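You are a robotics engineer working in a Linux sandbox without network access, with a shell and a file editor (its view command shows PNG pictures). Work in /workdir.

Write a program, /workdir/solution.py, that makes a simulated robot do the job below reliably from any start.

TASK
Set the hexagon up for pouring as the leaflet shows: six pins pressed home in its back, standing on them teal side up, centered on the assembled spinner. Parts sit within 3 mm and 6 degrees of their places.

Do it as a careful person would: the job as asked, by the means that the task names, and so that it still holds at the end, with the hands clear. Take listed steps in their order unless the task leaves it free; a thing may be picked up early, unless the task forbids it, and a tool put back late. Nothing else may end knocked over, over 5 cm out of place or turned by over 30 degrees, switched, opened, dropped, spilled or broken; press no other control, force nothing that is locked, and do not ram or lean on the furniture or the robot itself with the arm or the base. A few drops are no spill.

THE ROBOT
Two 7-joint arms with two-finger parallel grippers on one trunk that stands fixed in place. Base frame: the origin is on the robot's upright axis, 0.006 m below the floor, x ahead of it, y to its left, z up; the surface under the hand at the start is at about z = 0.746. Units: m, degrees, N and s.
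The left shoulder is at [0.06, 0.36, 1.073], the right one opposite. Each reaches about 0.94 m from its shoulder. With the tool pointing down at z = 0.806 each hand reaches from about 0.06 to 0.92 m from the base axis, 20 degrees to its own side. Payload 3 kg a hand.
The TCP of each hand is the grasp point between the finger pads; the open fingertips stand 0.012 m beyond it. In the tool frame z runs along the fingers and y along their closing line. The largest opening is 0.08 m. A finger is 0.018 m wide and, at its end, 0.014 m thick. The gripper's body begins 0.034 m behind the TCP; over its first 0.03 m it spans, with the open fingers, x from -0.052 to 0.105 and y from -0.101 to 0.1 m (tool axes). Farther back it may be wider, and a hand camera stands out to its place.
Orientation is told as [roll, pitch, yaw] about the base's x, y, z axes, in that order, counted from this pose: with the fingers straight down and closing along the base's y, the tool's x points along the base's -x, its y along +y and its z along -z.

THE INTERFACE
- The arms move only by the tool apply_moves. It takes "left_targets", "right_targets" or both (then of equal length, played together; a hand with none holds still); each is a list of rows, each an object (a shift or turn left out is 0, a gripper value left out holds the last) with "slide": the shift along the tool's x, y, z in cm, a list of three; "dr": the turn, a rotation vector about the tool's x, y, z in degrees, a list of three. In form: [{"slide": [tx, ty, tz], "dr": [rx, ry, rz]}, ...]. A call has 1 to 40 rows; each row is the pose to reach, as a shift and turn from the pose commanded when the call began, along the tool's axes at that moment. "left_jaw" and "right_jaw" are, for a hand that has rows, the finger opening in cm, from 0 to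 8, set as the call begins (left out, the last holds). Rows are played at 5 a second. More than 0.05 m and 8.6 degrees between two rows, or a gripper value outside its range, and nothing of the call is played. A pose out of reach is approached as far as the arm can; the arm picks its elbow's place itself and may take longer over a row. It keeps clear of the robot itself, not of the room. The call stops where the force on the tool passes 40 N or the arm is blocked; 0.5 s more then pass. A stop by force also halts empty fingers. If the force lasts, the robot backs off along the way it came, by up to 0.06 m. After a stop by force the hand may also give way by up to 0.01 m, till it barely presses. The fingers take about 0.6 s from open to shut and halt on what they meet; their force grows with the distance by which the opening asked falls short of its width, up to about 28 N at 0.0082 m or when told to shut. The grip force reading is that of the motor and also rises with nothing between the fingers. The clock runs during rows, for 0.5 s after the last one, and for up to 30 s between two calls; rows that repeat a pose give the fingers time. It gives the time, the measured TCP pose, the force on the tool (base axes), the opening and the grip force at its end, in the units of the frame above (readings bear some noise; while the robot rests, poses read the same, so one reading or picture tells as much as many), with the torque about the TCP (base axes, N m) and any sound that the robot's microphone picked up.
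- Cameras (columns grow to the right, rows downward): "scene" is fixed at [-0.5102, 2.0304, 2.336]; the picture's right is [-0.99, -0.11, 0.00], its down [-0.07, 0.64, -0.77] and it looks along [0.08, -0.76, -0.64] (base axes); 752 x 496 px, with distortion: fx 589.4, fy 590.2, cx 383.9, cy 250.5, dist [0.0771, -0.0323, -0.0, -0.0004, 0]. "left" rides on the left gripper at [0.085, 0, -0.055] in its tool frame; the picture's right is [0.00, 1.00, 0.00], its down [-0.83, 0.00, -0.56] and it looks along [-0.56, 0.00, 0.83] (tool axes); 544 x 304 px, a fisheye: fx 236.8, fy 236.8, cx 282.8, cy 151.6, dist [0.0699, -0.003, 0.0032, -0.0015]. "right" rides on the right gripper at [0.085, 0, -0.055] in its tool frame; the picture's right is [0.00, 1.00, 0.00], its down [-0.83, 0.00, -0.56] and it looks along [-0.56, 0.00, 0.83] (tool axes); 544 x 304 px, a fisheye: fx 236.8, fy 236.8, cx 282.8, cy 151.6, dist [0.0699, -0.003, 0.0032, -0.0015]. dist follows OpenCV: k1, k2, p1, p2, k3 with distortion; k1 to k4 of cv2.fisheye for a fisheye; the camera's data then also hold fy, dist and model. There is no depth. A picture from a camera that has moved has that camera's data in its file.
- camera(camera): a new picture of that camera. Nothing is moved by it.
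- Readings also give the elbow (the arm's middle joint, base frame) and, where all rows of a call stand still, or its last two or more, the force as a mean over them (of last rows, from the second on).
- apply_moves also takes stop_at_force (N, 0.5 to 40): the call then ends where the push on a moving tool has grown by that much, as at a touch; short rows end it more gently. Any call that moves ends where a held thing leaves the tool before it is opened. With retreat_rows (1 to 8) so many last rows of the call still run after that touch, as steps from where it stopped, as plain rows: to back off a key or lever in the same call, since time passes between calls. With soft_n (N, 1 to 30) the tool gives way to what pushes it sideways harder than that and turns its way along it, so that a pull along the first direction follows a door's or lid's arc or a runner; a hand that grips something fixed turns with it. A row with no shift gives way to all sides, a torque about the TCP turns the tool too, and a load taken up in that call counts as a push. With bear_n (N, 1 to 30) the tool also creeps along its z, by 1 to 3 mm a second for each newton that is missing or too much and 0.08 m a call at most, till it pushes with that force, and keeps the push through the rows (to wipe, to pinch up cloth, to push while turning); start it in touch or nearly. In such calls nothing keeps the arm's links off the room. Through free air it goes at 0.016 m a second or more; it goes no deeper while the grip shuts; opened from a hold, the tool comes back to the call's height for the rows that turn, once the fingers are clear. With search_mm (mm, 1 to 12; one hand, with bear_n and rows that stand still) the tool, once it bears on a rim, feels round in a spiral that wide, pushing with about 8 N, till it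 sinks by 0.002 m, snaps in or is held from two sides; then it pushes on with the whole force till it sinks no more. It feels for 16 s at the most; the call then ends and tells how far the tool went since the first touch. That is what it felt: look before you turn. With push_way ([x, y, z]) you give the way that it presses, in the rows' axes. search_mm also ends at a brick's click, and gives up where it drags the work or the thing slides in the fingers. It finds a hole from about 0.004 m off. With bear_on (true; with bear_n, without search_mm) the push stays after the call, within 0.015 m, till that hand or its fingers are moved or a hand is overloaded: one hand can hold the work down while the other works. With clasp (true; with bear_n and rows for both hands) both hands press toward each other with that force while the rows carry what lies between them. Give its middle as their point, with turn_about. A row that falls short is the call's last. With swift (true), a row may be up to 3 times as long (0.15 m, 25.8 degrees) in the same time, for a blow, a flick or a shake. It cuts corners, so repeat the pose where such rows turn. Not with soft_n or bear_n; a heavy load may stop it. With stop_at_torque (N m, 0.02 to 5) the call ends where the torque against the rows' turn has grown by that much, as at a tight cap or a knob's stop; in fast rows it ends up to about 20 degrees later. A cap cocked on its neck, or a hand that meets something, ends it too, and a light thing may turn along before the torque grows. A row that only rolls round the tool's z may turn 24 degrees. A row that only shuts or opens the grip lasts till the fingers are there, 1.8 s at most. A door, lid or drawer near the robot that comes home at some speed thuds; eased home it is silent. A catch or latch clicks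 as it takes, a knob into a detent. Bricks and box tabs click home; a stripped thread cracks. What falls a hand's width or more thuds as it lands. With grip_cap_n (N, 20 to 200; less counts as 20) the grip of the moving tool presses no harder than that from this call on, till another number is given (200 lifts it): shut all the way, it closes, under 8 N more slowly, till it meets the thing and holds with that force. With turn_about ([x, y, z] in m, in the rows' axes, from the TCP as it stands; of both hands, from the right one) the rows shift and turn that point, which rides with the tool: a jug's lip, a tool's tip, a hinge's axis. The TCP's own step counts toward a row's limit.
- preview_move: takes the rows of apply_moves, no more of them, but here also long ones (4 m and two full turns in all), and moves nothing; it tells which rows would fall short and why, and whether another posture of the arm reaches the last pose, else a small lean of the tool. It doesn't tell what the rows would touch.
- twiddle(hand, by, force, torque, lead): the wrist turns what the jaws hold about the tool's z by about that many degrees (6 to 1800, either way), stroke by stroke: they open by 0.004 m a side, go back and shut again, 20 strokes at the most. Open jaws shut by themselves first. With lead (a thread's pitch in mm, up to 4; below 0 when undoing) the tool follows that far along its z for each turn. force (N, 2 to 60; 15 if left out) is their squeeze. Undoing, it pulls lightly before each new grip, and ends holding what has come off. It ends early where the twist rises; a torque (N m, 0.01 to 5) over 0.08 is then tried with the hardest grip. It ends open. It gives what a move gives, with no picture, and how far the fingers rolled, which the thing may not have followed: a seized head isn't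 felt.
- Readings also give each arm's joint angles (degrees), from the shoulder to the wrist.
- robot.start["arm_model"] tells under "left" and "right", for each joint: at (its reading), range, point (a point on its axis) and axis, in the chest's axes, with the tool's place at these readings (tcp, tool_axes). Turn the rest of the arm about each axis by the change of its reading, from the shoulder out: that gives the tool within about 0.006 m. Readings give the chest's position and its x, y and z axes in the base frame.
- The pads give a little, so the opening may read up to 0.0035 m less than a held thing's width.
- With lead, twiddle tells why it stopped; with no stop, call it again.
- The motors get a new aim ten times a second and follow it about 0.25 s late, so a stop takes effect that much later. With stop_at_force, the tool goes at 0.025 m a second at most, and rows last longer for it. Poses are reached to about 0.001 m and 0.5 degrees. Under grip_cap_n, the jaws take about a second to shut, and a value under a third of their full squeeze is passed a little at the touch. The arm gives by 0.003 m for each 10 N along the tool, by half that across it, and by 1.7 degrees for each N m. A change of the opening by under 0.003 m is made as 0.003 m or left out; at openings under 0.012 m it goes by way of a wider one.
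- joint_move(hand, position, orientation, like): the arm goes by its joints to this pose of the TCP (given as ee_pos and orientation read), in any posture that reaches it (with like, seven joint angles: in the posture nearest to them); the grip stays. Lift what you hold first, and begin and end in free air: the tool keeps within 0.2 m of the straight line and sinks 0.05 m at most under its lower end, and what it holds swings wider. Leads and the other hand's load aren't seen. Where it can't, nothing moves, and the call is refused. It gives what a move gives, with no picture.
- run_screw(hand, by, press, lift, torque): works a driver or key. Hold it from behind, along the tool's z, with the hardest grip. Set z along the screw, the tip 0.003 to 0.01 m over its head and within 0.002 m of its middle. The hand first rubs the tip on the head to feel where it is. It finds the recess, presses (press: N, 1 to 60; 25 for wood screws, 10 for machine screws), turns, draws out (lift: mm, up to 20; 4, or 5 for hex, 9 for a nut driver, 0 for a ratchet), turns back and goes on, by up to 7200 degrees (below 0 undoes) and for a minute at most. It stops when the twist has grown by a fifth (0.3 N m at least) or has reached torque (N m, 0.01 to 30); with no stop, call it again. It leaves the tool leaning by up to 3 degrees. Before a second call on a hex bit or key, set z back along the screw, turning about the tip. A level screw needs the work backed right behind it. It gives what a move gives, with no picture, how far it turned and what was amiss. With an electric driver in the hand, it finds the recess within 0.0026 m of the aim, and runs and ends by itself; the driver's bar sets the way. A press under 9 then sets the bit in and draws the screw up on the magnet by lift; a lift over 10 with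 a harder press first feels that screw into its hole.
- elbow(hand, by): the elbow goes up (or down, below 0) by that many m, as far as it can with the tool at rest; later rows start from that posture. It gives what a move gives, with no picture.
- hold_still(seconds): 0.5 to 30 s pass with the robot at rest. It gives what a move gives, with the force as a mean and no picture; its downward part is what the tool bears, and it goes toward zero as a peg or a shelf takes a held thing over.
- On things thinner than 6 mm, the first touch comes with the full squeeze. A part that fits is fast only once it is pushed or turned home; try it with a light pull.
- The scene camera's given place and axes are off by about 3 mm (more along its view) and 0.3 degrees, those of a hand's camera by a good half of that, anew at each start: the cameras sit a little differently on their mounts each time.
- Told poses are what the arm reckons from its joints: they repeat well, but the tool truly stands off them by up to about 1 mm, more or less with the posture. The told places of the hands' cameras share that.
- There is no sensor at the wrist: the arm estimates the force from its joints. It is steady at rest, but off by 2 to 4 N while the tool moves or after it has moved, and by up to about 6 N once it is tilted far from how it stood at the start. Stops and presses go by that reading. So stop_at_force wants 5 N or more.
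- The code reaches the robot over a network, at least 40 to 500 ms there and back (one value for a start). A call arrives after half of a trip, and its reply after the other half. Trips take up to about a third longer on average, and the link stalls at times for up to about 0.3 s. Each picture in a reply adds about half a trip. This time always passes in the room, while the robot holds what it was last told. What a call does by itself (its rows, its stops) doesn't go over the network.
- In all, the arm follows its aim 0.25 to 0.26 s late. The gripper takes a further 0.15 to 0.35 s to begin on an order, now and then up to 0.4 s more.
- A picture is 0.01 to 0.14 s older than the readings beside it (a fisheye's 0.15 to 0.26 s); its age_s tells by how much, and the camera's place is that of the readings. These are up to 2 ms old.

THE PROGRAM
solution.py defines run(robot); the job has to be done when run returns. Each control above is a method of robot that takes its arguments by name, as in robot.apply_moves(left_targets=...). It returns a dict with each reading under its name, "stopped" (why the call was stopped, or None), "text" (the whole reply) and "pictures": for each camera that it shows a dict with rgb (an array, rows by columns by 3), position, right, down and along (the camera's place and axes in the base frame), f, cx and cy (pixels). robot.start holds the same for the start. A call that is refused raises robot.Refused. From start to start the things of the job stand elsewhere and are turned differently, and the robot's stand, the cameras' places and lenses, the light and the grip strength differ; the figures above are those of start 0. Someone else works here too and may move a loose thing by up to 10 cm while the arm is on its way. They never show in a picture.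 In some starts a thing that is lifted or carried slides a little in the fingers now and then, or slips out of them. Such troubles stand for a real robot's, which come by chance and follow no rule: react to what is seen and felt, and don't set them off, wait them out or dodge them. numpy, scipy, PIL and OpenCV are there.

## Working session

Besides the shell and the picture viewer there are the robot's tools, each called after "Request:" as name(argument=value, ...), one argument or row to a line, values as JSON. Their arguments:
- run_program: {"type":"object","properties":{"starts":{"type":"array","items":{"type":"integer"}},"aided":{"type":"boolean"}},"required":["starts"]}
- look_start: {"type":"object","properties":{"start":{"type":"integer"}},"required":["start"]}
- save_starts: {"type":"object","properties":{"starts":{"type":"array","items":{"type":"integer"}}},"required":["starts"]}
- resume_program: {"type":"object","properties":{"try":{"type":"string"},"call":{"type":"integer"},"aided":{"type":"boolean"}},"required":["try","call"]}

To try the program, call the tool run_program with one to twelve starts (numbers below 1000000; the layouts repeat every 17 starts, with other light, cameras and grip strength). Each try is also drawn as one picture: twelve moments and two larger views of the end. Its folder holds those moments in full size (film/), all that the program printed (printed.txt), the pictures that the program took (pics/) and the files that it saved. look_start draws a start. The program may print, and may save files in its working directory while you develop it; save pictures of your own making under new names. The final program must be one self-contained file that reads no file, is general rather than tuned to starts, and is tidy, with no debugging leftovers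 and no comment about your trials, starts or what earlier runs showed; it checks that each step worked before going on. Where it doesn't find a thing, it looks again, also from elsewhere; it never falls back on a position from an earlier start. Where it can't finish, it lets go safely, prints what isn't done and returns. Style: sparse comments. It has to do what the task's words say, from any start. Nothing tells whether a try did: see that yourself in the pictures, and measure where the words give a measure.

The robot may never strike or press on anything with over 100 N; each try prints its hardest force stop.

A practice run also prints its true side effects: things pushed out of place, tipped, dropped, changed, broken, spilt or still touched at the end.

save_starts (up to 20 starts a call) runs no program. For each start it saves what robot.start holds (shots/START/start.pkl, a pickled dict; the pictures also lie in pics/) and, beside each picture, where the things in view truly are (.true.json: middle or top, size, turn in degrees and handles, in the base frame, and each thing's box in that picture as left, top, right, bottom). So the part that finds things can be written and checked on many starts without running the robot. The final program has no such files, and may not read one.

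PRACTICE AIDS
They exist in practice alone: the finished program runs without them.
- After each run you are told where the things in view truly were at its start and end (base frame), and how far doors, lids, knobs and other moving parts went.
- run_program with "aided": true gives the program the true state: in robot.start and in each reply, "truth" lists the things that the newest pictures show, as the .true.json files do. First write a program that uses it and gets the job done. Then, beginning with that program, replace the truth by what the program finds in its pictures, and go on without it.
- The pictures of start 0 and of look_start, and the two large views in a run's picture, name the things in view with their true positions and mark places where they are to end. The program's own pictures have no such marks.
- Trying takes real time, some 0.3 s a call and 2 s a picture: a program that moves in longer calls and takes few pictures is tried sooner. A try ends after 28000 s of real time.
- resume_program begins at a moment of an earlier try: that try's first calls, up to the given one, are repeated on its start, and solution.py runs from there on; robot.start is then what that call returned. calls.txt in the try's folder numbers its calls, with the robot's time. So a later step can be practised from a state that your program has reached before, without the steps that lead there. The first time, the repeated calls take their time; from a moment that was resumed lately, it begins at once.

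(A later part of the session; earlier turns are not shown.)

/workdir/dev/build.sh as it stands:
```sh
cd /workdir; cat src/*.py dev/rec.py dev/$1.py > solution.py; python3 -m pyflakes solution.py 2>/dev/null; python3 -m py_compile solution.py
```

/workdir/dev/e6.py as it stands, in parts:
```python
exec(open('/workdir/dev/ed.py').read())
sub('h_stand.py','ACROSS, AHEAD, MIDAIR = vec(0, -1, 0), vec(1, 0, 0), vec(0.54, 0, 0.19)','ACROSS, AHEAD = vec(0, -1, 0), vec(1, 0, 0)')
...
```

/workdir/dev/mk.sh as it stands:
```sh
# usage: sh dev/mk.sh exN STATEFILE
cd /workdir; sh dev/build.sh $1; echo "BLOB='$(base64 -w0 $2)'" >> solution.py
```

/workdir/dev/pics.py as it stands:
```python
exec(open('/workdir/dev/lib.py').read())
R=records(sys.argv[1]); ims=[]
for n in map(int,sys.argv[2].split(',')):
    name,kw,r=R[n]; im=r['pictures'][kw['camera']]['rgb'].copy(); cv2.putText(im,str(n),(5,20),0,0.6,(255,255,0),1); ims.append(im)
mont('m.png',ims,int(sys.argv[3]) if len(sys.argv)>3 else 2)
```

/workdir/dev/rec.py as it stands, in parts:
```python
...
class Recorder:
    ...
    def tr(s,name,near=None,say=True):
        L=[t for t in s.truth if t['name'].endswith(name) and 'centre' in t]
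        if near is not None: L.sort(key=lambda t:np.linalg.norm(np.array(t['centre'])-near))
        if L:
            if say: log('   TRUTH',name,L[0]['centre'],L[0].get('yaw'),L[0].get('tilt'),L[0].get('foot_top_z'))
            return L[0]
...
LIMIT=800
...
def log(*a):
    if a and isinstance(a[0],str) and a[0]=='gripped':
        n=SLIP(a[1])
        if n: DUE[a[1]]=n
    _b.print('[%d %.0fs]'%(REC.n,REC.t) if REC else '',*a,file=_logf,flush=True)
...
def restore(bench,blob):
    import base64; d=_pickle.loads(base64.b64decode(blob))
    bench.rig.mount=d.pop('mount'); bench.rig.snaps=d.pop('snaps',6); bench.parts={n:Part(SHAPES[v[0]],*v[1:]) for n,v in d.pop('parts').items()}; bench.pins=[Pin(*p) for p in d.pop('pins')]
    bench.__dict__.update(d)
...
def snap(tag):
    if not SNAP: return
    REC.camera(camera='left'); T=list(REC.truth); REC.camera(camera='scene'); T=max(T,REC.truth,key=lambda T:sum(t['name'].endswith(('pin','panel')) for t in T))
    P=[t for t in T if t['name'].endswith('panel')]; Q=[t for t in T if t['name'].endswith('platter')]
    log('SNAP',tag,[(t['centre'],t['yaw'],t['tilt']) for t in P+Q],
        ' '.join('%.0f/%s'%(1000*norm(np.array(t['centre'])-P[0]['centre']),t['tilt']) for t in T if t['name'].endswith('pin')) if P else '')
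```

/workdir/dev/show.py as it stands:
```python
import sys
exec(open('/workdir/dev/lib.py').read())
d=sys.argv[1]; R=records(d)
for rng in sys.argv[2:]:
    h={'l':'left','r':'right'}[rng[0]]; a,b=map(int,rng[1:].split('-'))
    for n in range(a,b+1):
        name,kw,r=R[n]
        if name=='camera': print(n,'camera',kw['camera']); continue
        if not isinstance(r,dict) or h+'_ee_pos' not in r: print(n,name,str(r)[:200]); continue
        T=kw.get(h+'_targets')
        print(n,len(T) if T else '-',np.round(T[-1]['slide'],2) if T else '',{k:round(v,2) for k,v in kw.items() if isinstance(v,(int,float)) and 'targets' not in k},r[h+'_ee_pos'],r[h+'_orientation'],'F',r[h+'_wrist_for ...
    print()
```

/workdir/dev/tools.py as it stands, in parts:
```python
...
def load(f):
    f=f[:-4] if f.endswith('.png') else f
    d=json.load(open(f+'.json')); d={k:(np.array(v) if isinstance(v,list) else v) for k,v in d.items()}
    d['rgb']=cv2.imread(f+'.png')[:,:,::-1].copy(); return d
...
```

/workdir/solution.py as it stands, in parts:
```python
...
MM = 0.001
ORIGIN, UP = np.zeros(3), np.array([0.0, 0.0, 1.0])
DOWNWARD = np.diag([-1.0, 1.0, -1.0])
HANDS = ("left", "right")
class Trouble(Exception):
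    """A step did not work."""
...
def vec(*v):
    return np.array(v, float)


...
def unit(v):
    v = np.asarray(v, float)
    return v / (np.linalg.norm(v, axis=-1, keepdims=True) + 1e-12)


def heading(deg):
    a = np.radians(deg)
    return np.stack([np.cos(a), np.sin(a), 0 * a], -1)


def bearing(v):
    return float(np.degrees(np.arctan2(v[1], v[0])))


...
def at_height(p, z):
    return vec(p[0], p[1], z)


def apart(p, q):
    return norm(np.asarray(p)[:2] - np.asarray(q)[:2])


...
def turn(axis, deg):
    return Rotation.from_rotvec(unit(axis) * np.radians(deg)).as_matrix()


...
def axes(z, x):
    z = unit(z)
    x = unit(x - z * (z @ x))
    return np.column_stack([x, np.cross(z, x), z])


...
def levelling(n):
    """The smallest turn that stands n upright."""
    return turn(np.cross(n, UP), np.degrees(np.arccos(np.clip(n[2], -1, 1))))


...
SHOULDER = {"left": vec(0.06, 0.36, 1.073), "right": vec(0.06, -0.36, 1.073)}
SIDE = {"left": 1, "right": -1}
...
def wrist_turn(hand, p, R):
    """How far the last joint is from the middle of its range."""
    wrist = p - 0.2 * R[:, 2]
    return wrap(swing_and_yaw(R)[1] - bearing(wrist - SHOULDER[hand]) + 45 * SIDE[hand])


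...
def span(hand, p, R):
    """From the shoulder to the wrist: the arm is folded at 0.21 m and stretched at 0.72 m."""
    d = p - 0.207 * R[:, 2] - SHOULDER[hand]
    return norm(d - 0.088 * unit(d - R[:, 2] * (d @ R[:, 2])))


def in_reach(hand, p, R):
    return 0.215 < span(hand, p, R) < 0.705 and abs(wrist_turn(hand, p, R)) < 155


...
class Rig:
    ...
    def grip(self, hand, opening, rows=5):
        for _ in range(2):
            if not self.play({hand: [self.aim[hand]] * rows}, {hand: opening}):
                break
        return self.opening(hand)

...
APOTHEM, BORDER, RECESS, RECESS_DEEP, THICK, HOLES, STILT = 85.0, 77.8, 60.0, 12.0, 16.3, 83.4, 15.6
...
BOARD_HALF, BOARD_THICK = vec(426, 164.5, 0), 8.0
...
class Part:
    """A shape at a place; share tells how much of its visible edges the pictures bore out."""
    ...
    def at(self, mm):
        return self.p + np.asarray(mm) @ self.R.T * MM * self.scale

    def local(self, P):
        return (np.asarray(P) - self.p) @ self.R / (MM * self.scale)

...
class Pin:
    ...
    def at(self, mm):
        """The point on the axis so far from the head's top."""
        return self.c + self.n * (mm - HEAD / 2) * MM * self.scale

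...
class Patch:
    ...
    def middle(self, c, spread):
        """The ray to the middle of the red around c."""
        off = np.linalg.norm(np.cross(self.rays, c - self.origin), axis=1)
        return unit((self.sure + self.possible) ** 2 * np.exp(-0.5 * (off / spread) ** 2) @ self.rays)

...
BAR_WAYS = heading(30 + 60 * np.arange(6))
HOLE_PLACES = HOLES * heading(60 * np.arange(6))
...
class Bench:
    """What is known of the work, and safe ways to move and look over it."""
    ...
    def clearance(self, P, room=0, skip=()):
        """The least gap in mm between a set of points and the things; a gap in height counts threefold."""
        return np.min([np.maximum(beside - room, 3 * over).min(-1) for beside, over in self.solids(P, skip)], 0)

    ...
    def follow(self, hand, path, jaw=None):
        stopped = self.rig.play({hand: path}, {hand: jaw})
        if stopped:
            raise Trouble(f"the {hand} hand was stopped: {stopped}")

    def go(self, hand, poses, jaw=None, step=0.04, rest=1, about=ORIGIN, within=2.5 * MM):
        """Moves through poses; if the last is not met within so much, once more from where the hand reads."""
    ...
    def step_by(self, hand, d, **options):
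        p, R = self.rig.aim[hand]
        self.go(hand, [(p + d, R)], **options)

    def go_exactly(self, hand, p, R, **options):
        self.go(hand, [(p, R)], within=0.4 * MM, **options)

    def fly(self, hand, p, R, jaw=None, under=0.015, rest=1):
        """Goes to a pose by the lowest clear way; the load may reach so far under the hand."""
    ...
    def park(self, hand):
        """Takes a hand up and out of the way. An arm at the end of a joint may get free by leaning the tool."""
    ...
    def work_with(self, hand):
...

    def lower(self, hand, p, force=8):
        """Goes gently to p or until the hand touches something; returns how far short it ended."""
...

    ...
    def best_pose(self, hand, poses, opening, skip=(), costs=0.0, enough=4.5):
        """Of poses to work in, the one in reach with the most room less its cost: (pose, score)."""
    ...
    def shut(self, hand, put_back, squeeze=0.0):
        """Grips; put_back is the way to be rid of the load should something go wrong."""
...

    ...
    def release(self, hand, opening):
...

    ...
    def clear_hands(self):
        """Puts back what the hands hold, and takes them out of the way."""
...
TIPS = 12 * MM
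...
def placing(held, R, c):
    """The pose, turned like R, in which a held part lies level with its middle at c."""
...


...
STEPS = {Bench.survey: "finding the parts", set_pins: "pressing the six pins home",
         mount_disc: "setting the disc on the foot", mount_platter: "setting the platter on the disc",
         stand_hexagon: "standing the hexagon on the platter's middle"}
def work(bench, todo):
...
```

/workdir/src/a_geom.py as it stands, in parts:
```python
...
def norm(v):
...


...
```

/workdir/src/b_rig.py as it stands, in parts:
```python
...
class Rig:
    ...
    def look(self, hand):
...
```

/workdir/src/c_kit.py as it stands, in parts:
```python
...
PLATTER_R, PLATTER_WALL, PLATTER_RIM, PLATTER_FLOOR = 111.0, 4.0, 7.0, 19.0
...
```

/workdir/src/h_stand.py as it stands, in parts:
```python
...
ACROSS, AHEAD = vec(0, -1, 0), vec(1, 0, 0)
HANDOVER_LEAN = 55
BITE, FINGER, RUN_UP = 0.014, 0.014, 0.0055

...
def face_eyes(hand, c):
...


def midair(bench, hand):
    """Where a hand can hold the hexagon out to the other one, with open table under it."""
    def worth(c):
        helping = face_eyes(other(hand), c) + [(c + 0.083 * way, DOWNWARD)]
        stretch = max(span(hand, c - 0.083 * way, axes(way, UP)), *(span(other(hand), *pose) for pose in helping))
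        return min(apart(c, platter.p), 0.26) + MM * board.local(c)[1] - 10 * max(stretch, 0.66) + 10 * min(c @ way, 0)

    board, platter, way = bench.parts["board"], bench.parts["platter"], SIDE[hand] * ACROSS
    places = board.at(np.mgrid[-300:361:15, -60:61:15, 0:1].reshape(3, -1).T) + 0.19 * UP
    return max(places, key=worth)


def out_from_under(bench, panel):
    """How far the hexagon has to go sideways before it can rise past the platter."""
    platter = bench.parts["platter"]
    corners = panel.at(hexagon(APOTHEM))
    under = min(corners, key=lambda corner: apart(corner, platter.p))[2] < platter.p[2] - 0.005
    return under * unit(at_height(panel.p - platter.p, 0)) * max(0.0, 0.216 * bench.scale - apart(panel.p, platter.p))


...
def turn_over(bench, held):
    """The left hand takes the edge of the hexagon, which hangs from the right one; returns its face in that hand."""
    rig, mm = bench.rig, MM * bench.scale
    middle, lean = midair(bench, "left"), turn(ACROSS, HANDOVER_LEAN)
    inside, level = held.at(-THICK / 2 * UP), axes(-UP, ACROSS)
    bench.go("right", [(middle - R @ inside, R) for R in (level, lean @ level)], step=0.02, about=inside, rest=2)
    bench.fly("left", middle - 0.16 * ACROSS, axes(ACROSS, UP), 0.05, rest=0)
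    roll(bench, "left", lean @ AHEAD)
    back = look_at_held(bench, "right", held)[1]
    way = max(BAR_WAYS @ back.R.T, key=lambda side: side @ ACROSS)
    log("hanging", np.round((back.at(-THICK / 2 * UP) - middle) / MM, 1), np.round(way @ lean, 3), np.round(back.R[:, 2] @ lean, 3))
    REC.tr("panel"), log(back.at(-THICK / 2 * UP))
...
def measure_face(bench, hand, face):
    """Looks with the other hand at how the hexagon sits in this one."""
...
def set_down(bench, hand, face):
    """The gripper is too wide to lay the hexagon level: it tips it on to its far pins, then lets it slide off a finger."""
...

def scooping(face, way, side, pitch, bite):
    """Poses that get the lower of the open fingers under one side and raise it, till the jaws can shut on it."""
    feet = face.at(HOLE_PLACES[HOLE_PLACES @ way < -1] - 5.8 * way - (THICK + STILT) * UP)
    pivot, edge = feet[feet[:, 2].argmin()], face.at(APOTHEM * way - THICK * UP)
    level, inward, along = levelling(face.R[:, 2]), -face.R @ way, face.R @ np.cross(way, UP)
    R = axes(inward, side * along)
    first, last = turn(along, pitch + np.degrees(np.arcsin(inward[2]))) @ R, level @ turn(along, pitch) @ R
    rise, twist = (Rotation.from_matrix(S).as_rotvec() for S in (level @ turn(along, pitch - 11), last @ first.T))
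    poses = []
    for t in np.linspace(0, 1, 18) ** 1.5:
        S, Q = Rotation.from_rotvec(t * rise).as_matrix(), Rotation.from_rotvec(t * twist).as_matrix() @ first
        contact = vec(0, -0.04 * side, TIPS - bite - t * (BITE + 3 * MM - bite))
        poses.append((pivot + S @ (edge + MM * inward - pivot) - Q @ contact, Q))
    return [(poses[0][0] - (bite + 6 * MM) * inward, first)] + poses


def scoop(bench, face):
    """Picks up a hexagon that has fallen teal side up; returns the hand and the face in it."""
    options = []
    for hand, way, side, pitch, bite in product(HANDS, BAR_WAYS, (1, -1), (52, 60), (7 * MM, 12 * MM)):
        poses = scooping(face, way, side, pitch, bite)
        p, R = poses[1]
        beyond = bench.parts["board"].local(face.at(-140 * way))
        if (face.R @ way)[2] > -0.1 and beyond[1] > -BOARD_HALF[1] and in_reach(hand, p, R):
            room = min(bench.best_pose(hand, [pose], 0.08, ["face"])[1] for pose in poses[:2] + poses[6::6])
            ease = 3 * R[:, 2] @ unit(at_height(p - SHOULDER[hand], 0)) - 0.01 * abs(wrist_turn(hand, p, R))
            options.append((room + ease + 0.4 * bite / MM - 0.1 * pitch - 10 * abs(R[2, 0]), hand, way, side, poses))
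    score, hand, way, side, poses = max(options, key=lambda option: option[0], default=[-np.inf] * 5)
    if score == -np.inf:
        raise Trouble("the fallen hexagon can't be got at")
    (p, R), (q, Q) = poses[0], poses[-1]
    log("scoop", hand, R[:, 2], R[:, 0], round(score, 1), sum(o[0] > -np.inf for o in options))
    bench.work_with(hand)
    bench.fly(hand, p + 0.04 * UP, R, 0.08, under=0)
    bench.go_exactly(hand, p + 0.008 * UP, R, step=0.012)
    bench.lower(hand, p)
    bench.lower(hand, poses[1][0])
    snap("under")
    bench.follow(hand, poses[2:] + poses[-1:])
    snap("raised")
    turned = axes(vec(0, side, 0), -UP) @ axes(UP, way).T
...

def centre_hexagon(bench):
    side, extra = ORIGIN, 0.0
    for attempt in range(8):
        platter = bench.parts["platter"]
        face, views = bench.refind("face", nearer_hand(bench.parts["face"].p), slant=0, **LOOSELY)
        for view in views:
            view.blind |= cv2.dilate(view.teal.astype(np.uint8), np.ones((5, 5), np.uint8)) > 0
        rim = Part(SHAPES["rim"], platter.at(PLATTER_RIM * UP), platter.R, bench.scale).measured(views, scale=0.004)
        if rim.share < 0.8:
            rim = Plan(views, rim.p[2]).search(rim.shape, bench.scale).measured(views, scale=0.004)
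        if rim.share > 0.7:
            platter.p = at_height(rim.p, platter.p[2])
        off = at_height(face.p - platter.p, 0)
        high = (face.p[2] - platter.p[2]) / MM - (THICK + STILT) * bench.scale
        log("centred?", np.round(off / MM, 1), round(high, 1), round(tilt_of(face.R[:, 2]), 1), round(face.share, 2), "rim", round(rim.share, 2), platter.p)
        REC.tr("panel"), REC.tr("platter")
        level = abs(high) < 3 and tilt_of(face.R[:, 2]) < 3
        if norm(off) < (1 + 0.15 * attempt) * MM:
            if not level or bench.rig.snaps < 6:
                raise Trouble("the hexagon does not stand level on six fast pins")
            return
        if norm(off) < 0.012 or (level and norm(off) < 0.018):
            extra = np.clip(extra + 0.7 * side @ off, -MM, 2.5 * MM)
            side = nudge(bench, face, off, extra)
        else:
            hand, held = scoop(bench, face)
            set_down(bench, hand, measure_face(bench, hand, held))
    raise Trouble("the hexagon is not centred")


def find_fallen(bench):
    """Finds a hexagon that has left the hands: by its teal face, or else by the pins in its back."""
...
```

```bash
cd /workdir && cp -r src dev/src_bak7 && cat dev/ed.py && python3 - <<'E'
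exec(open('/workdir/dev/ed.py').read())
f='/workdir/src/h_stand.py'
s=open(f).read()
a=s.index('def scooping('); b=s.index('def centre_hexagon')
new='''def scooping(face, way, side, pitch, bite):
    """Poses that get the lower of the open fingers under one side and raise it, till the jaws can shut on it."""
    feet = face.at(HOLE_PLACES[HOLE_PLACES @ way < -1] - 5.8 * way - (THICK + STILT) * UP)
    pivot, edge = feet[feet[:, 2].argmin()], face.at(APOTHEM * way - THICK * UP)
    level, inward, along = levelling(face.R[:, 2]), -face.R @ way, face.R @ np.cross(way, UP)
    R = axes(inward, side * along)
    first, last = turn(along, pitch + np.degrees(np.arcsin(inward[2]))) @ R, level @ turn(along, 38) @ R
    rise, twist = (Rotation.from_matrix(S).as_rotvec() for S in (level @ turn(along, 27), last @ first.T))
    poses = []
    for t in np.linspace(0, 1, 16) ** 1.5:
        S = Rotation.from_rotvec(t * rise).as_matrix()
        Q = Rotation.from_rotvec(min(1, 3 * t) * twist).as_matrix() @ first
        contact = vec(0, -0.04 * side, TIPS - bite - t * (BITE + 3 * MM - bite))
        poses.append((pivot + S @ (edge + MM * inward - pivot) - Q @ contact, Q))
    return [(poses[0][0] - (bite + 6 * MM) * inward, first)] + poses


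def scoop(bench, face):
    """Picks up a hexagon that has fallen teal side up; returns the hand and the face in it."""
    options = []
    for hand, way, side, pitch in product(HANDS, BAR_WAYS, (1, -1), (50, 55, 60)):
        poses = scooping(face, way, side, pitch, LEAST_BITE)
        p, R = poses[1]
        beyond = bench.parts["board"].local(face.at(-140 * way))
        if (face.R @ way)[2] > -0.1 and beyond[1] > -BOARD_HALF[1] and in_reach(hand, p, R):
            room = min(bench.best_pose(hand, [pose], 0.08, ["face"])[1] for pose in poses[:2] + poses[4::4])
            ease = 3 * R[:, 2] @ unit(at_height(p - SHOULDER[hand], 0)) - 0.01 * abs(wrist_turn(hand, p, R))
            options.append((room + ease - 0.4 * pitch - 10 * abs(R[2, 0]), hand, way, side, pitch))
    score, hand, way, side, pitch = max(options, key=lambda option: option[0], default=[-np.inf] * 5)
    if score == -np.inf:
        raise Trouble("the fallen hexagon can't be got at")
    p, R = scooping(face, way, side, pitch, LEAST_BITE)[0]
    log("scoop", hand, side, pitch, R[:, 2], round(score, 1), sum(o[0] > -np.inf for o in options))
    bench.work_with(hand)
    bench.fly(hand, p + 0.04 * UP, R, 0.08, under=0)
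    bench.go_exactly(hand, p + 0.008 * UP, R, step=0.012)
    deeper = 6 * MM - bench.lower(hand, p - 7 * MM * UP)
    log("deeper", round(deeper / MM, 1))
    bench.step_by(hand, MM * UP)
    poses = scooping(face, way, side, pitch, LEAST_BITE - deeper / R[2, 2])
    bench.lower(hand, poses[1][0])
    snap("under")
    bench.follow(hand, poses[2:] + poses[-1:])
    snap("raised")
    turned = axes(vec(0, side, 0), -UP) @ axes(UP, way).T
    held = Part(face.shape, vec(0, side * THICK / 2, APOTHEM) * MM * bench.scale + (TIPS - BITE) * UP, turned, bench.scale)
    bench.rig.grip(hand, 0.04)
    if not 0.007 < bench.shut(hand, lambda: set_down(bench, hand, held), squeeze=0.004) < 0.02:
        bench.release(hand, 0.08)
        raise Trouble("the fingers did not get the hexagon's edge")
    snap("shut")
    (q, Q), middle = poses[-1], midair(bench)
    way = heading(bearing(middle - SHOULDER[hand]) - 35 * SIDE[hand])
    R, high = axes(way, side * np.cross(UP, way)), at_height(q + Q @ held.p, middle[2])
    bench.go(hand, [(high - Q @ held.p, Q), (middle - R @ held.p, R)], step=0.015, about=held.p, rest=2)
    return hand, held


'''
s=s[:a]+new+s[b:]
s=s.replace("BITE, FINGER, RUN_UP = 0.014, 0.014, 0.0055","BITE, LEAST_BITE, FINGER, RUN_UP = 0.014, 0.005, 0.014, 0.0055")
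a=s.index('def midair('); b=s.index('def out_from_under')
s=s[:a]+'''def midair(bench):
    """Where the hands can hold the hexagon out to each other, with open table under it."""
    def worth(c):
        helping = face_eyes("right", c) + [(c + 0.083 * ACROSS, DOWNWARD)]
        stretch = max(span("left", c - 0.083 * ACROSS, axes(ACROSS, UP)), *(span("right", *pose) for pose in helping))
        return min(apart(c, platter.p), 0.26) + MM * board.local(c)[1] - 10 * max(stretch, 0.66) - 10 * max(c[1], 0)

    board, platter = bench.parts["board"], bench.parts["platter"]
    places = board.at(np.mgrid[-300:361:15, -60:61:15, 0:1].reshape(3, -1).T) + 0.19 * UP
    return max(places, key=worth)


'''+s[b:]
s=s.replace('midair(bench, "left")','midair(bench)')
open(f,'w').write(s)
E
python3 -c "
import numpy as np
print(np.cross([0,0,1],[0,-1,0]))"
cat > dev/ex41.py <<'E'

def run(robot):
    global REC,LIMIT
    REC=Recorder(robot); bench=Bench(REC); restore(bench,BLOB); LIMIT=900
    rng=np.random.default_rng(SEED)
    for k in range(COUNT):
        try:
            find_fallen(bench)
            face=bench.parts['face']
            hand,held=scoop(bench,face)
            log('JOINTS',hand,bench.rig.reply[hand+'_joint angles'])
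            held=measure_face(bench,hand,held)
            real=bench.parts['platter']
            while True:
                c=bench.parts['board'].at([rng.uniform(-330,330),rng.uniform(-50,60),0])
                if apart(c,real.p)>0.24 and abs(c[1])<0.22 and bench.clearance(c+0.1*heading(np.arange(0,360,10))+0.003*UP,0,['face'])>3: break
            way=heading(bearing(c-SHOULDER[hand])-SIDE[hand]*rng.uniform(0,40)); axis=np.cross(UP,way)
            p,R=placing(held,axes(way,axis*held.R[1,2]),c+(THICK+STILT)*MM*bench.scale*UP)
            pivot=c+way*0.078; S=turn(axis,40)
            bench.work_with(hand); del bench.parts['face']
            bench.go(hand,[(pivot+S@(p-pivot)+0.08*UP,S@R),(pivot+S@(p-pivot)+0.004*UP,S@R)],step=0.02)
            bench.release(hand,0.08); bench.step_by(hand,-0.03*(S@R)[:,2],step=0.01); bench.park(hand)
            log('LAID',c)
        except Trouble as t:
            log('TROUBLE',t); bench.clear_hands()
        except Exception: log(_tb.format_exc()); return
    bench.setbacks=1
    work(bench,list(STEPS)[4:]); bench.clear_hands()
E
sh dev/mk.sh ex41 runs/055_start445/state_trouble448.pkl; echo "SEED=1; COUNT=8" >> solution.py; sed -n 1,66p dev/rec.py; grep -n "" runs/055_start445/calls.txt | sed -n '445,452p' | cut -c1-100
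```

```text
def sub(f,a,b):
    f='/workdir/src/'+f; s=open(f).read(); assert s.count(a)==1,(f,a,s.count(a)); open(f,'w').write(s.replace(a,b))
def between(f,a,b,new):
    f='/workdir/src/'+f; s=open(f).read(); i=s.index(a); j=s.index(b,i) if b else len(s); open(f,'w').write(s[:i]+new+s[j:])
[1 0 0]


import pickle as _pickle, traceback as _tb, builtins as _b
class Recorder:
    def __init__(s, robot):
        s._r=robot; s.start=robot.start; s.Refused=robot.Refused; s.n=0; s.t=0; s.truth=robot.start.get('truth',[]); s.f=open('rec.pkl','wb'); s._dump('start',{},robot.start)
    def _dump(s,name,kw,r):
        if isinstance(r,dict):
            r=dict(r)
            if r.get('pictures'): r['pictures']={c:{**p,'rgb':cv2.imencode('.png',p['rgb'])[1]} for c,p in r['pictures'].items()} if name in('camera','start') else None
        _pickle.dump((name,kw,r),s.f); s.f.flush()
    def __getattr__(s,name):
        def call(**kw):
            s.n+=1
            if s.n>LIMIT: raise RuntimeError('call limit')
            try: r=s._slip(kw) if name=='apply_moves' else getattr(s._r,name)(**kw)
            except s.Refused as e:
                s._dump(name,kw,'REFUSED '+str(e)); log('REFUSED',name,e); raise
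            s._dump(name,kw,r); s.t=r.get('time',s.t)
            if name=='camera': s.truth=r.get('truth',[])
            if r.get('stopped'): log('   stopped:',r['stopped'][:150])
            for l in r['text'].split('\n'):
                if name!='camera' and ('heard' in l or 'out of reach' in l) and l.strip()!='heard: snap': log('   text:',l[:200])
            return r
        return call
    def _slip(s,kw):
        for h in list(DUE):
            T=kw.get(h+'_targets')
            if kw.get(h+'_jaw',0)>1.15: del DUE[h]
            elif T and len(T)>2 and 'stop_at_force' not in kw and max(norm(T[-1]['slide']),norm(T[-1]['dr']))>1:
                if DUE[h]<=len(T):
                    k=max(1,DUE.pop(h)); r=s._r.apply_moves(**{h+'_targets':T[:k]}); log('INJECTED SLIP',h,r[h+'_ee_pos'],r[h+'_orientation'])
                    s._r.apply_moves(**{h+'_targets':[{}]*4,h+'_jaw':100*r[h+'_opening']+(4 if abs(rpy(*r[h+'_orientation'])[2,2])<0.4 else 1.4)})
                    if abs(rpy(*r[h+'_orientation'])[2,2])<0.4: s._r.apply_moves(**{h+'_targets':[{'slide':[0,0,-2]}]*2})
                    r=s._r.apply_moves(**{h+'_targets':[{}]*4,h+'_jaw':0}); r['stopped']='the held thing left the tool'; return r
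                DUE[h]-=len(T)
        return s._r.apply_moves(**kw)
    def tr(s,name,near=None,say=True):
        L=[t for t in s.truth if t['name'].endswith(name) and 'centre' in t]
        if near is not None: L.sort(key=lambda t:np.linalg.norm(np.array(t['centre'])-near))
        if L:
            if say: log('   TRUTH',name,L[0]['centre'],L[0].get('yaw'),L[0].get('tilt'),L[0].get('foot_top_z'))
            return L[0]
_logf=open('log.txt','w') if __name__!='__offline__' else None
REC=None
LIMIT=800
np.set_printoptions(suppress=True,linewidth=200,precision=4)
DUE={}
def SLIP(hand): return None
def log(*a):
    if a and isinstance(a[0],str) and a[0]=='gripped':
        n=SLIP(a[1])
        if n: DUE[a[1]]=n
    _b.print('[%d %.0fs]'%(REC.n,REC.t) if REC else '',*a,file=_logf,flush=True)
def checkpoint(bench,tag):
    d={k:v for k,v in bench.__dict__.items() if k not in('rig','parts','pins','held')}; d['snaps']=bench.rig.snaps
    d['parts']={n:([k for k,s in SHAPES.items() if s is p.shape][0],p.p,p.R,p.scale) for n,p in bench.parts.items()}
    d['pins']=[(p.c,p.n,p.scale,p.miss) for p in bench.pins]; d['mount']=bench.rig.mount; d['call']=REC.n
    d['at']=np.r_[bench.rig.pose('left')[0],bench.rig.pose('right')[0],REC.t]
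    _pickle.dump(d,open('state_%s.pkl'%tag,'wb')); log('CHECKPOINT',tag)
def restore(bench,blob):
    import base64; d=_pickle.loads(base64.b64decode(blob))
    bench.rig.mount=d.pop('mount'); bench.rig.snaps=d.pop('snaps',6); bench.parts={n:Part(SHAPES[v[0]],*v[1:]) for n,v in d.pop('parts').items()}; bench.pins=[Pin(*p) for p in d.pop('pins')]
    bench.__dict__.update(d)
SNAP=False
def snap(tag):
445:445 877.0 s apply_moves
446:446 878.0 s apply_moves
447:447 882.9 s apply_moves
448:448 884.0 s apply_moves
449:449 887.1 s apply_moves
450:450 887.2 s camera
451:451 887.5 s camera
452:452 889.8 s apply_moves
```

Request:
resume_program(
  try="055_start445",
  call=448,
  aided=true,
)

```text
start 445: the program ran to its end; ended at 1559 s after 307 calls; force stops 1, the hardest at 40 N; side effects: none; picture: runs/056_start445/film.png
truly, at the start (base frame, m): spinner foot middle [0.544, 0.206, 0.77], turned -99.0 degrees; small turntable disc middle [0.336, 0.246, 0.77], turned -170.0 degrees; round drip platter middle [0.452, 0.485, 0.771], turned -76.0 degrees; small hexagon panel middle [0.628, -0.011, 0.758], turned -44.0 degrees; jumbo pin middle [0.435, 0.129, 0.756], turned -124.0 degrees; jumbo pin middle [0.463, -0.026, 0.756], turned -44.0 degrees; jumbo pin middle [0.403, -0.076, 0.756], turned -157.0 degrees; jumbo pin middle [0.436, -0.102, 0.764], turned 104.0 degrees; jumbo pin middle [0.405, -0.129, 0.756], turned 97.0 degrees; jumbo pin middle [0.403, -0.23, 0.748], turned -166.0 degrees; spinner kit board middle [0.486, 0.189, 0.756], turned -76.0 degrees
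truly, at the end (base frame, m): spinner foot middle [0.549, 0.199, 0.77], turned -99.0 degrees; round drip platter middle [0.549, 0.2, 0.803], turned -137.0 degrees; small hexagon panel middle [0.549, 0.2, 0.824], turned -170.0 degrees; jumbo pin middle [0.602, 0.137, 0.813], turned 51.0 degrees; jumbo pin middle [0.521, 0.123, 0.813], turned 98.0 degrees; rumpled yellow t-shirt middle [0.528, 0.752, 0.778], its own corners (two of the hem, then the upper outer ends) [[0.51, 0.83, 0.744], [0.537, 0.762, 0.744], [0.45, 0.685, 0.743], [0.596, 0.825, 0.743]], the middle of its top edge [0.535, 0.669, 0.747], 19% lying open
```

```bash
cd /workdir && grep -v "teal \[\|TRUTH platter\|refind\|hunt\|fallen\|^\[[0-9]* [0-9]*s\] \[" runs/056_start445/log.txt | cut -c1-170 | uniq -f2
```

```text
[6 890s]    TRUTH panel [0.614, -0.045, 0.774] -152.0 180 [0.766, 0.783]
[12 905s] scoop right -1 50 [ 0.6421 -0.0294 -0.766 ] -13.9 24
[17 920s]    stopped: stopped in row 5 (right hand): the force on the tool changed by as much as was asked; the commanded pose now lies on the row's line, as far along as
[17 920s] deeper 0.3
[22 931s] gripped right 0.004
[24 934s] TROUBLE the fingers did not get the hexagon's edge
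[35 950s]    TRUTH panel [0.657, -0.04, 0.774] -157.0 180 [0.765, 0.783]
[40 965s] scoop right 1 50 [-0.2393  0.5967 -0.766 ] -15.9 23
[45 980s]    stopped: stopped in row 6 (right hand): the force on the tool changed by as much as was asked; the commanded pose now lies on the row's line, as far along as
[45 980s] deeper 0.6
[50 991s] gripped right 0.011
[51 999s] JOINTS right [-22.4, 23.3, 30.7, 137.6, 116.9, 69.0, -76.4]
[56 1010s] face in hand [3.9 9.5 3.6] [-0.04  -0.07   0.997] -26.1 0.97
[56 1010s]    TRUTH panel [0.611, -0.044, 0.937] 154.0 176 [0.923, 0.952]
[57 1013s]    stopped: stopped in row 13 (right hand): the held thing left the tool; the commanded pose is now the measured one
[57 1013s]    text: heard: thud
[57 1013s] TROUBLE the right hand was stopped: stopped in row 13 (right hand): the held thing left the tool; the commanded pose is now the measured one
[67 1028s]    TRUTH panel [0.599, -0.074, 0.774] 128.0 180 [0.765, 0.782]
[72 1038s] scoop right 1 50 [-0.0883  0.6367 -0.766 ] -15.5 23
[76 1048s]    stopped: stopped in row 5 (right hand): the force on the tool changed by as much as was asked; the commanded pose now lies on the row's line, as far along a
[76 1048s] deeper -0.0
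[81 1059s] gripped right 0.0112
[82 1061s]    stopped: stopped in row 6 (right hand): the held thing left the tool; the commanded pose is now the measured one
[82 1061s]    text: heard: thud
[82 1061s] TROUBLE the right hand was stopped: stopped in row 6 (right hand): the held thing left the tool; the commanded pose is now the measured one
[92 1075s]    TRUTH panel [0.6, -0.096, 0.773] 128.0 180 [0.765, 0.782]
[97 1085s] scoop left 1 55 [ 0.5364 -0.2036 -0.8191] -16.3 27
[102 1101s]    stopped: stopped in row 5 (left hand): the force on the tool changed by as much as was asked; the commanded pose now lies on the row's line, as far along a
[102 1101s] deeper 0.9
[107 1112s] gripped left 0.011
[108 1120s]    stopped: stopped in row 35 (left hand): the arm was blocked (forearm on something outside); the commanded pose is now the measured one
[108 1120s] TROUBLE the left hand was stopped: stopped in row 35 (left hand): the arm was blocked (forearm on something outside); the commanded pose is now the measured o
[112 1128s]    stopped: stopped in row 7 (left hand): the arm was blocked (forearm on something outside); the commanded pose is now the measured one
[117 1135s]    stopped: stopped in row 3 (left hand): the arm was blocked (forearm on something outside); the commanded pose is now the measured one
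[120 1140s]    text: heard: thud
[121 1142s]    text: left hand out of reach, approached as far as the arm can: row 9 (row 9: joint 5, 6 at its end (1 is at the shoulder); short by 0.011 m and 5.0 degree
[128 1152s]    TRUTH panel [0.555, 0.2, 0.825] 84.0 180 [0.816, 0.833]
[133 1162s] scoop left 1 50 [ 0.6381 -0.0778 -0.766 ] -14.6 35
[137 1173s] deeper 4.4
[142 1184s] gripped left 0.0114
[143 1196s]    stopped: stopped in row 39 (left hand): the arm was blocked (forearm on something outside); the commanded pose is now the measured one
[143 1196s] TROUBLE the left hand was stopped: stopped in row 39 (left hand): the arm was blocked (forearm on something outside); the commanded pose is now the measured o
[147 1203s]    stopped: stopped in row 7 (left hand): the arm was blocked (forearm on something outside); the commanded pose is now the measured one
[151 1209s]    stopped: stopped in row 2 (left hand): the arm was blocked (forearm on something outside); the commanded pose is now the measured one
[153 1211s]    stopped: stopped in row 3 (left hand): the arm was blocked (forearm on something outside); the commanded pose is now the measured one
[157 1218s]    text: left hand out of reach, approached as far as the arm can: row 9 (row 9: joint 5, 6 at its end (1 is at the shoulder); short by 0.007 m and 3.0 degree
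[157 1218s]    text: heard: thud
[164 1228s]    TRUTH panel [0.553, 0.208, 0.824] 26.0 180 [0.816, 0.833]
[169 1238s] scoop right -1 50 [ 0.3569  0.5347 -0.766 ] -14.2 24
[174 1255s] deeper 5.6
[179 1266s] gripped right 0.0114
[180 1270s]    text: right hand out of reach, approached as far as the arm can: row 13 (row 13: joint 6 at its end (1 is at the shoulder); short by 0.008 m and 1.0 degree
[180 1270s] TROUBLE the right hand was stopped: out of reach
[201 1314s]    TRUTH panel [0.548, 0.214, 0.824] 67.0 180 [0.816, 0.833]
[206 1325s] scoop right -1 50 [ 0.5193  0.3789 -0.766 ] -14.0 31
[211 1341s] deeper 5.5
[216 1352s] gripped right 0.0114
[217 1355s]    text: right hand out of reach, approached as far as the arm can: row 11 (row 11: joint 6 at its end (1 is at the shoulder); short by 0.005 m and 1.0 degree
[217 1355s] TROUBLE the right hand was stopped: out of reach
[238 1403s]    TRUTH panel [0.549, 0.215, 0.824] 129.0 180 [0.816, 0.833]
[243 1413s] scoop right -1 50 [ 0.5053  0.3973 -0.766 ] -14.3 38
[248 1430s] deeper 4.9
[253 1441s] gripped right 0.0116
[254 1444s]    text: right hand out of reach, approached as far as the arm can: row 11 (row 11: joint 6 at its end (1 is at the shoulder); short by 0.007 m and 1.0 degree
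[254 1444s] TROUBLE the right hand was stopped: out of reach
[268 1479s] REFUSED joint_move it found no way there; nothing moved
[274 1485s]    TRUTH panel [0.551, 0.214, 0.824] -171.0 180 [0.816, 0.833]
[284 1512s] centred? [ 1.1 14.2  0. ] -0.1 0.4 0.86 rim 1.0 [0.5495 0.2004 0.8007]
[284 1512s]    TRUTH panel [0.551, 0.214, 0.824] -171.0 180 [0.816, 0.833]
[294 1533s] centred? [3.  0.1 0. ] 0.1 0.4 0.99 rim 1.0 [0.5497 0.2004 0.8007]
[294 1533s]    TRUTH panel [0.553, 0.2, 0.824] -170.0 180 [0.816, 0.833]
[304 1552s] centred? [-0.4  0.3  0. ] -0.1 0.3 1.0 rim 1.0 [0.5495 0.2002 0.8007]
[304 1552s]    TRUTH panel [0.549, 0.2, 0.824] -170.0 180 [0.816, 0.833]
[304 1552s] CHECKPOINT stand_hexagon
```

```bash
cd /workdir && grep -A8 "\] scoop" runs/049_start421/log.txt runs/038_start34/log.txt | grep "face in hand" ; python3 dev/show.py runs/056_start445 r14-22; cat > dev/ex42.py <<'E'

def run(robot):
    global REC,LIMIT
    REC=Recorder(robot); bench=Bench(REC); restore(bench,BLOB); LIMIT=900
    follow=bench.follow
    def slow(hand,path,jaw=None):
        if len(path)==16 and path[-1] is path[-2] and path[0][0][2]<bench.top+0.06:
            bench.rig.grip(hand,0.08,2); bench.rig.look(hand); log('PIC'); REC.tr('panel')
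            for k in range(0,15,3):
                follow(hand,path[k:k+3]+path[k+2:k+3]); bench.rig.look(hand); log('PIC'); REC.tr('panel')
        else: follow(hand,path,jaw)
    bench.follow=slow
    shut=bench.shut
    def sh(hand,*a,**k):
        bench.rig.look(hand); log('PIC'); REC.tr('panel'); shut(hand,*a,**k); bench.rig.look(hand); log('PIC'); REC.tr('panel'); raise Trouble('enough')
    bench.shut=sh
    try:
        find_fallen(bench)
        scoop(bench,bench.parts['face'])
    except Exception: log(_tb.format_exc()[-200:])
E
sh dev/mk.sh ex42 runs/055_start445/state_trouble448.pkl
```

```text
runs/049_start421/log.txt-[491 966s] face in hand [ 4.4  4.7 -2.6] [ 0.01  -0.025  1.   ] -1.1 0.96
14 21 [-14.59  51.89  21.48] {'right_jaw': 8.0} [0.546, -0.0406, 0.8345] [-40.0, 0.0, 87.2] F [-1.1, -1.3, -1.6] op 0.08 0.0  
15 5 [0.   2.06 2.45] {} [0.5459, -0.041, 0.8027] [-39.9, 0.0, 87.2] F [-1.4, 0.1, -0.4] op 0.08 0.0  
16 2 [ 0.01 -0.03 -0.04] {} [0.546, -0.0411, 0.8029] [-39.9, 0.0, 87.2] F [-1.5, 0.2, -0.4] op 0.08 0.0  
17 6 [0.   0.96 1.15] {'stop_at_force': 8} [0.5462, -0.0417, 0.7939] [-39.9, 0.0, 87.2] F [-1.6, -0.2, 1.0] op 0.08 0.1 stopped in row 5 (right hand): the force on the tool changed by as much as was asked; the  
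18 2 [ 0.   -0.06 -0.08] {} [0.5456, -0.0403, 0.7948] [-39.9, 0.0, 87.2] F [-1.2, -0.4, -0.7] op 0.08 0.1  
19 5 [-0.06 -0.84  0.69] {'stop_at_force': 8} [0.5564, -0.041, 0.7948] [-39.9, 0.0, 87.2] F [-2.2, 0.1, -0.7] op 0.08 0.0  
20 16 [-0.01 -6.46 -3.57] {} [0.5832, -0.0423, 0.8637] [-52.0, -0.2, 87.5] F [-0.5, 0.4, -2.3] op 0.08 0.0  
21 5 [0. 0. 0.] {'right_jaw': 4.0} [0.5832, -0.0423, 0.8637] [-52.0, -0.2, 87.5] F [-0.4, 0.4, -1.9] op 0.04 0.0  
22 5 [0. 0. 0.] {'right_jaw': 0.4} [0.5832, -0.0423, 0.8637] [-52.0, -0.2, 87.5] F [-0.5, 0.4, -1.9] op 0.004 0.0  
```

Request:
resume_program(
  try="055_start445",
  call=448,
  aided=true,
)

```text
start 445: the program ran to its end; ended at 929 s after 33 calls; force stops 0; side effects: none; picture: runs/057_start445/film.png
truly, at the start (base frame, m): spinner foot middle [0.544, 0.206, 0.77], turned -99.0 degrees; small turntable disc middle [0.336, 0.246, 0.77], turned -170.0 degrees; round drip platter middle [0.452, 0.485, 0.771], turned -76.0 degrees; small hexagon panel middle [0.628, -0.011, 0.758], turned -44.0 degrees; jumbo pin middle [0.435, 0.129, 0.756], turned -124.0 degrees; jumbo pin middle [0.463, -0.026, 0.756], turned -44.0 degrees; jumbo pin middle [0.403, -0.076, 0.756], turned -157.0 degrees; jumbo pin middle [0.436, -0.102, 0.764], turned 104.0 degrees; jumbo pin middle [0.405, -0.129, 0.756], turned 97.0 degrees; jumbo pin middle [0.403, -0.23, 0.748], turned -166.0 degrees; spinner kit board middle [0.486, 0.189, 0.756], turned -76.0 degrees
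truly, at the end (base frame, m): spinner foot middle [0.544, 0.206, 0.77], turned -99.0 degrees; round drip platter middle [0.545, 0.207, 0.803], turned -137.0 degrees; small hexagon panel middle [0.662, -0.044, 0.774], turned -154.0 degrees; jumbo pin middle [0.589, -0.08, 0.762], turned 72.0 degrees; spinner kit board middle [0.486, 0.19, 0.756], turned -76.0 degrees; spinner leaflet middle [0.858, 0.2, 0.875], turned -78.0 degrees
```

```bash
cd /workdir && grep "TRUTH panel\|scoop\|deeper\|gripped\|thud" runs/057_start445/log.txt | cut -c1-150; python3 dev/pics.py runs/057_start445 $(grep PIC runs/057_start445/log.txt | sed -E 's/\[([0-9]+) .*/\1/' | paste -sd,)
```

```text
[6 890s]    TRUTH panel [0.614, -0.045, 0.774] -152.0 180 [0.766, 0.783]
[11 904s] scoop left 1 50 [ 0.6419 -0.0337 -0.766 ] -14.0 24
[15 911s] deeper -0.1
[19 915s]    TRUTH panel [0.614, -0.045, 0.774] -152.0 180 [0.766, 0.783]
[21 917s]    TRUTH panel [0.616, -0.045, 0.776] -152.0 178 [0.764, 0.789]
[23 919s]    TRUTH panel [0.621, -0.045, 0.781] -152.0 174 [0.761, 0.801]
[25 920s]    TRUTH panel [0.627, -0.045, 0.787] -152.0 170 [0.757, 0.817]
[27 922s]    TRUTH panel [0.636, -0.046, 0.794] -152.0 164 [0.751, 0.837]
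[29 924s]    TRUTH panel [0.648, -0.047, 0.801] -151.0 157 [0.745, 0.857]
[30 926s]    text: heard: thud
[31 926s]    TRUTH panel [0.662, -0.044, 0.774] -154.0 180 [0.765, 0.782]
[32 929s] gripped left 0.004
[33 929s]    TRUTH panel [0.662, -0.044, 0.774] -154.0 180 [0.765, 0.782]
```

View /workdir/m.png

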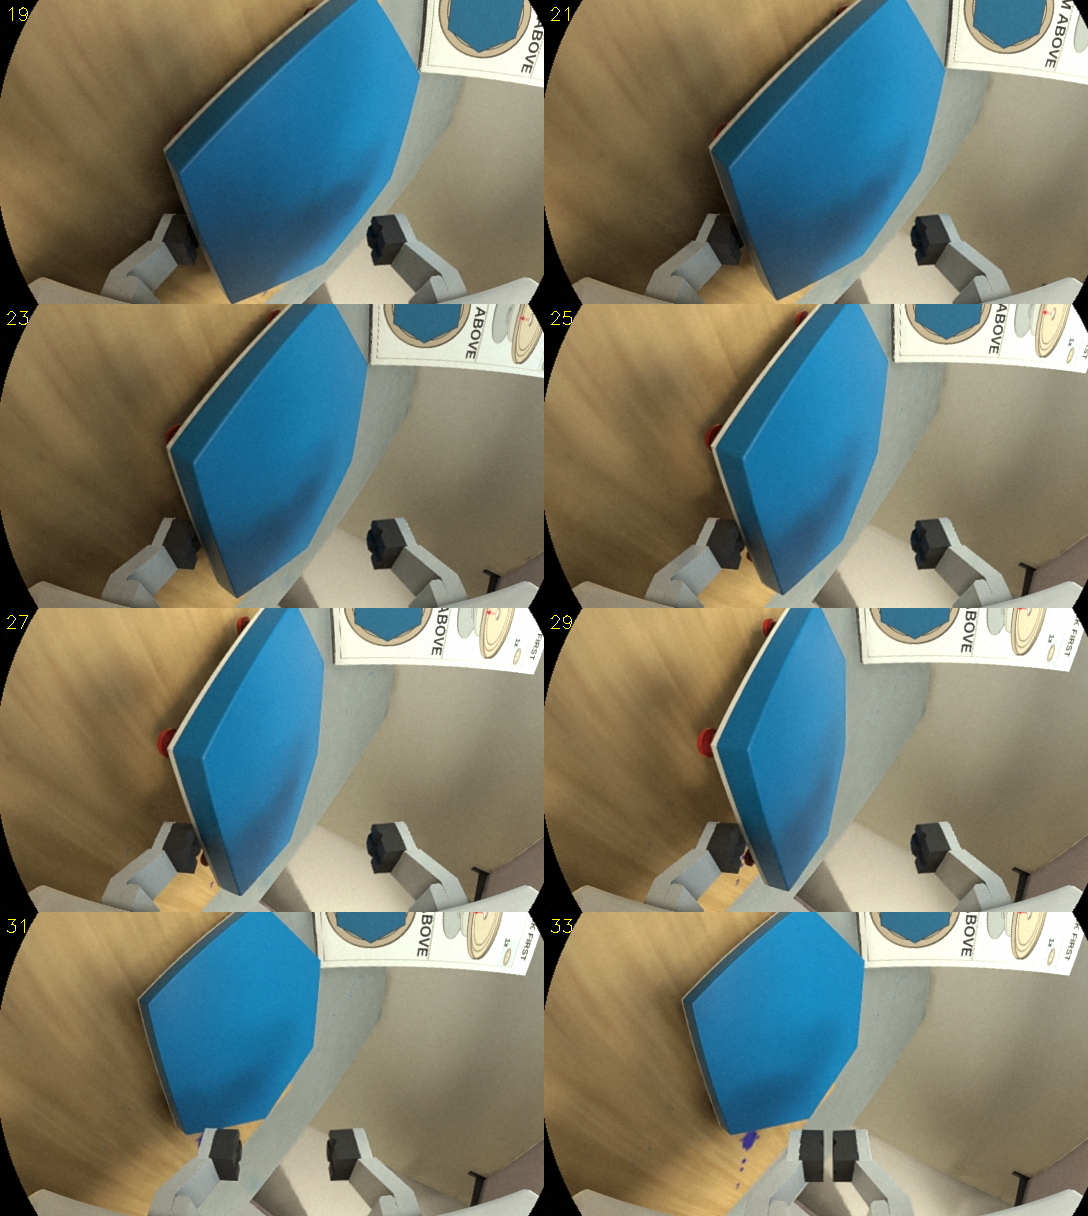

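```bash
cd /workdir && python3 - <<'E'
exec(open('/workdir/dev/lib.py').read())
P=[]
for f in sorted(glob.glob('runs/0[45]*/state_mount_platter.pkl')):
    s=pickle.load(open(f,'rb')); P.append(s['parts']['platter'][1])
P=np.array(P); print(len(P),P.min(0),P.max(0))
for h in HANDS:
    d=np.sort(np.linalg.norm((P-SHOULDER[h])[:,:2],axis=1)); print(h,d[:5],d[len(d)//2],d[-14:])
print(PLATTER_R,PLATTER_RIM,PLATTER_WALL)
E
sed -n '/^class Part/,/def edges/p' src/c_kit.py; grep -n "^def axes" -A8 src/a_geom.py; grep -n "^def levelling" -A6 src/*.py;  grep -n "^def placing" -A8 src/*.py; grep -n "^PARK" -A2 src/*.py
```

```text
82 [ 0.37  -0.118  0.786] [0.736 0.207 0.809]
left [0.391 0.391 0.392 0.392 0.508] 0.6453419542089032 [0.715 0.716 0.716 0.723 0.723 0.723 0.723 0.724 0.724 0.724 0.741 0.742 0.742 0.744]
right [0.525 0.526 0.526 0.526 0.562] 0.7450079210546618 [0.799 0.8   0.8   0.821 0.822 0.822 0.823 0.823 0.823 0.829 0.83  0.83  0.83  0.831]
111.0 7.0 4.0
class Part:
    """A shape at a place; share tells how much of its visible edges the pictures bore out."""

    def __init__(self, shape, p, R, scale, share=0.0):
        self.shape, self.p, self.R, self.scale, self.share = shape, np.asarray(p, float), R, scale, share

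    def at(self, mm):
        return self.p + np.asarray(mm) @ self.R.T * MM * self.scale

    def local(self, P):
        return (np.asarray(P) - self.p) @ self.R / (MM * self.scale)

    def edges(self):
72:def axes(z, x):
73-    z = unit(z)
74-    x = unit(x - z * (z @ x))
75-    return np.column_stack([x, np.cross(z, x), z])
76-
77-
78-def angle_between(A, B):
79-    return float(np.degrees(Rotation.from_matrix(A.T @ B).magnitude()))
80-
src/a_geom.py:82:def levelling(n):
src/a_geom.py-83-    """The smallest turn that stands n upright."""
src/a_geom.py-84-    return turn(np.cross(n, UP), np.degrees(np.arccos(np.clip(n[2], -1, 1))))
src/a_geom.py-85-
src/a_geom.py-86-
src/a_geom.py-87-def tilt_of(n):
src/a_geom.py-88-    return float(np.degrees(np.arccos(np.clip(abs(unit(n)[2]), 0, 1))))
src/g_spinner.py:31:def placing(held, R, c):
src/g_spinner.py-32-    """The pose, turned like R, in which a held part lies level with its middle at c."""
src/g_spinner.py-33-    R = levelling(R @ held.R[:, 2]) @ R
src/g_spinner.py-34-    return c - R @ held.p, R
src/g_spinner.py-35-
src/g_spinner.py-36-
src/g_spinner.py-37-def plan_transfer(bench, name, hands, grips, opening, target):
src/g_spinner.py-38-    """The hand, its grip and its turn at the target that have the most room, with little turning in between."""
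src/g_spinner.py-39-    part, best = bench.parts[name], (-np.inf, None)
src/e_bench.py:5:PARK = {h: (vec(0.4, 0.56 * SIDE[h], 1.05), down(0)) for h in HANDS}
src/e_bench.py-6-TIERS = {"platter": [(PLATTER_R, 0)],
src/e_bench.py-7-         "foot": [(FOOT_R + 1, 6), (48, 12), (20, 17), (7, SPINDLE_TOP - FOOT_RIM)],
```

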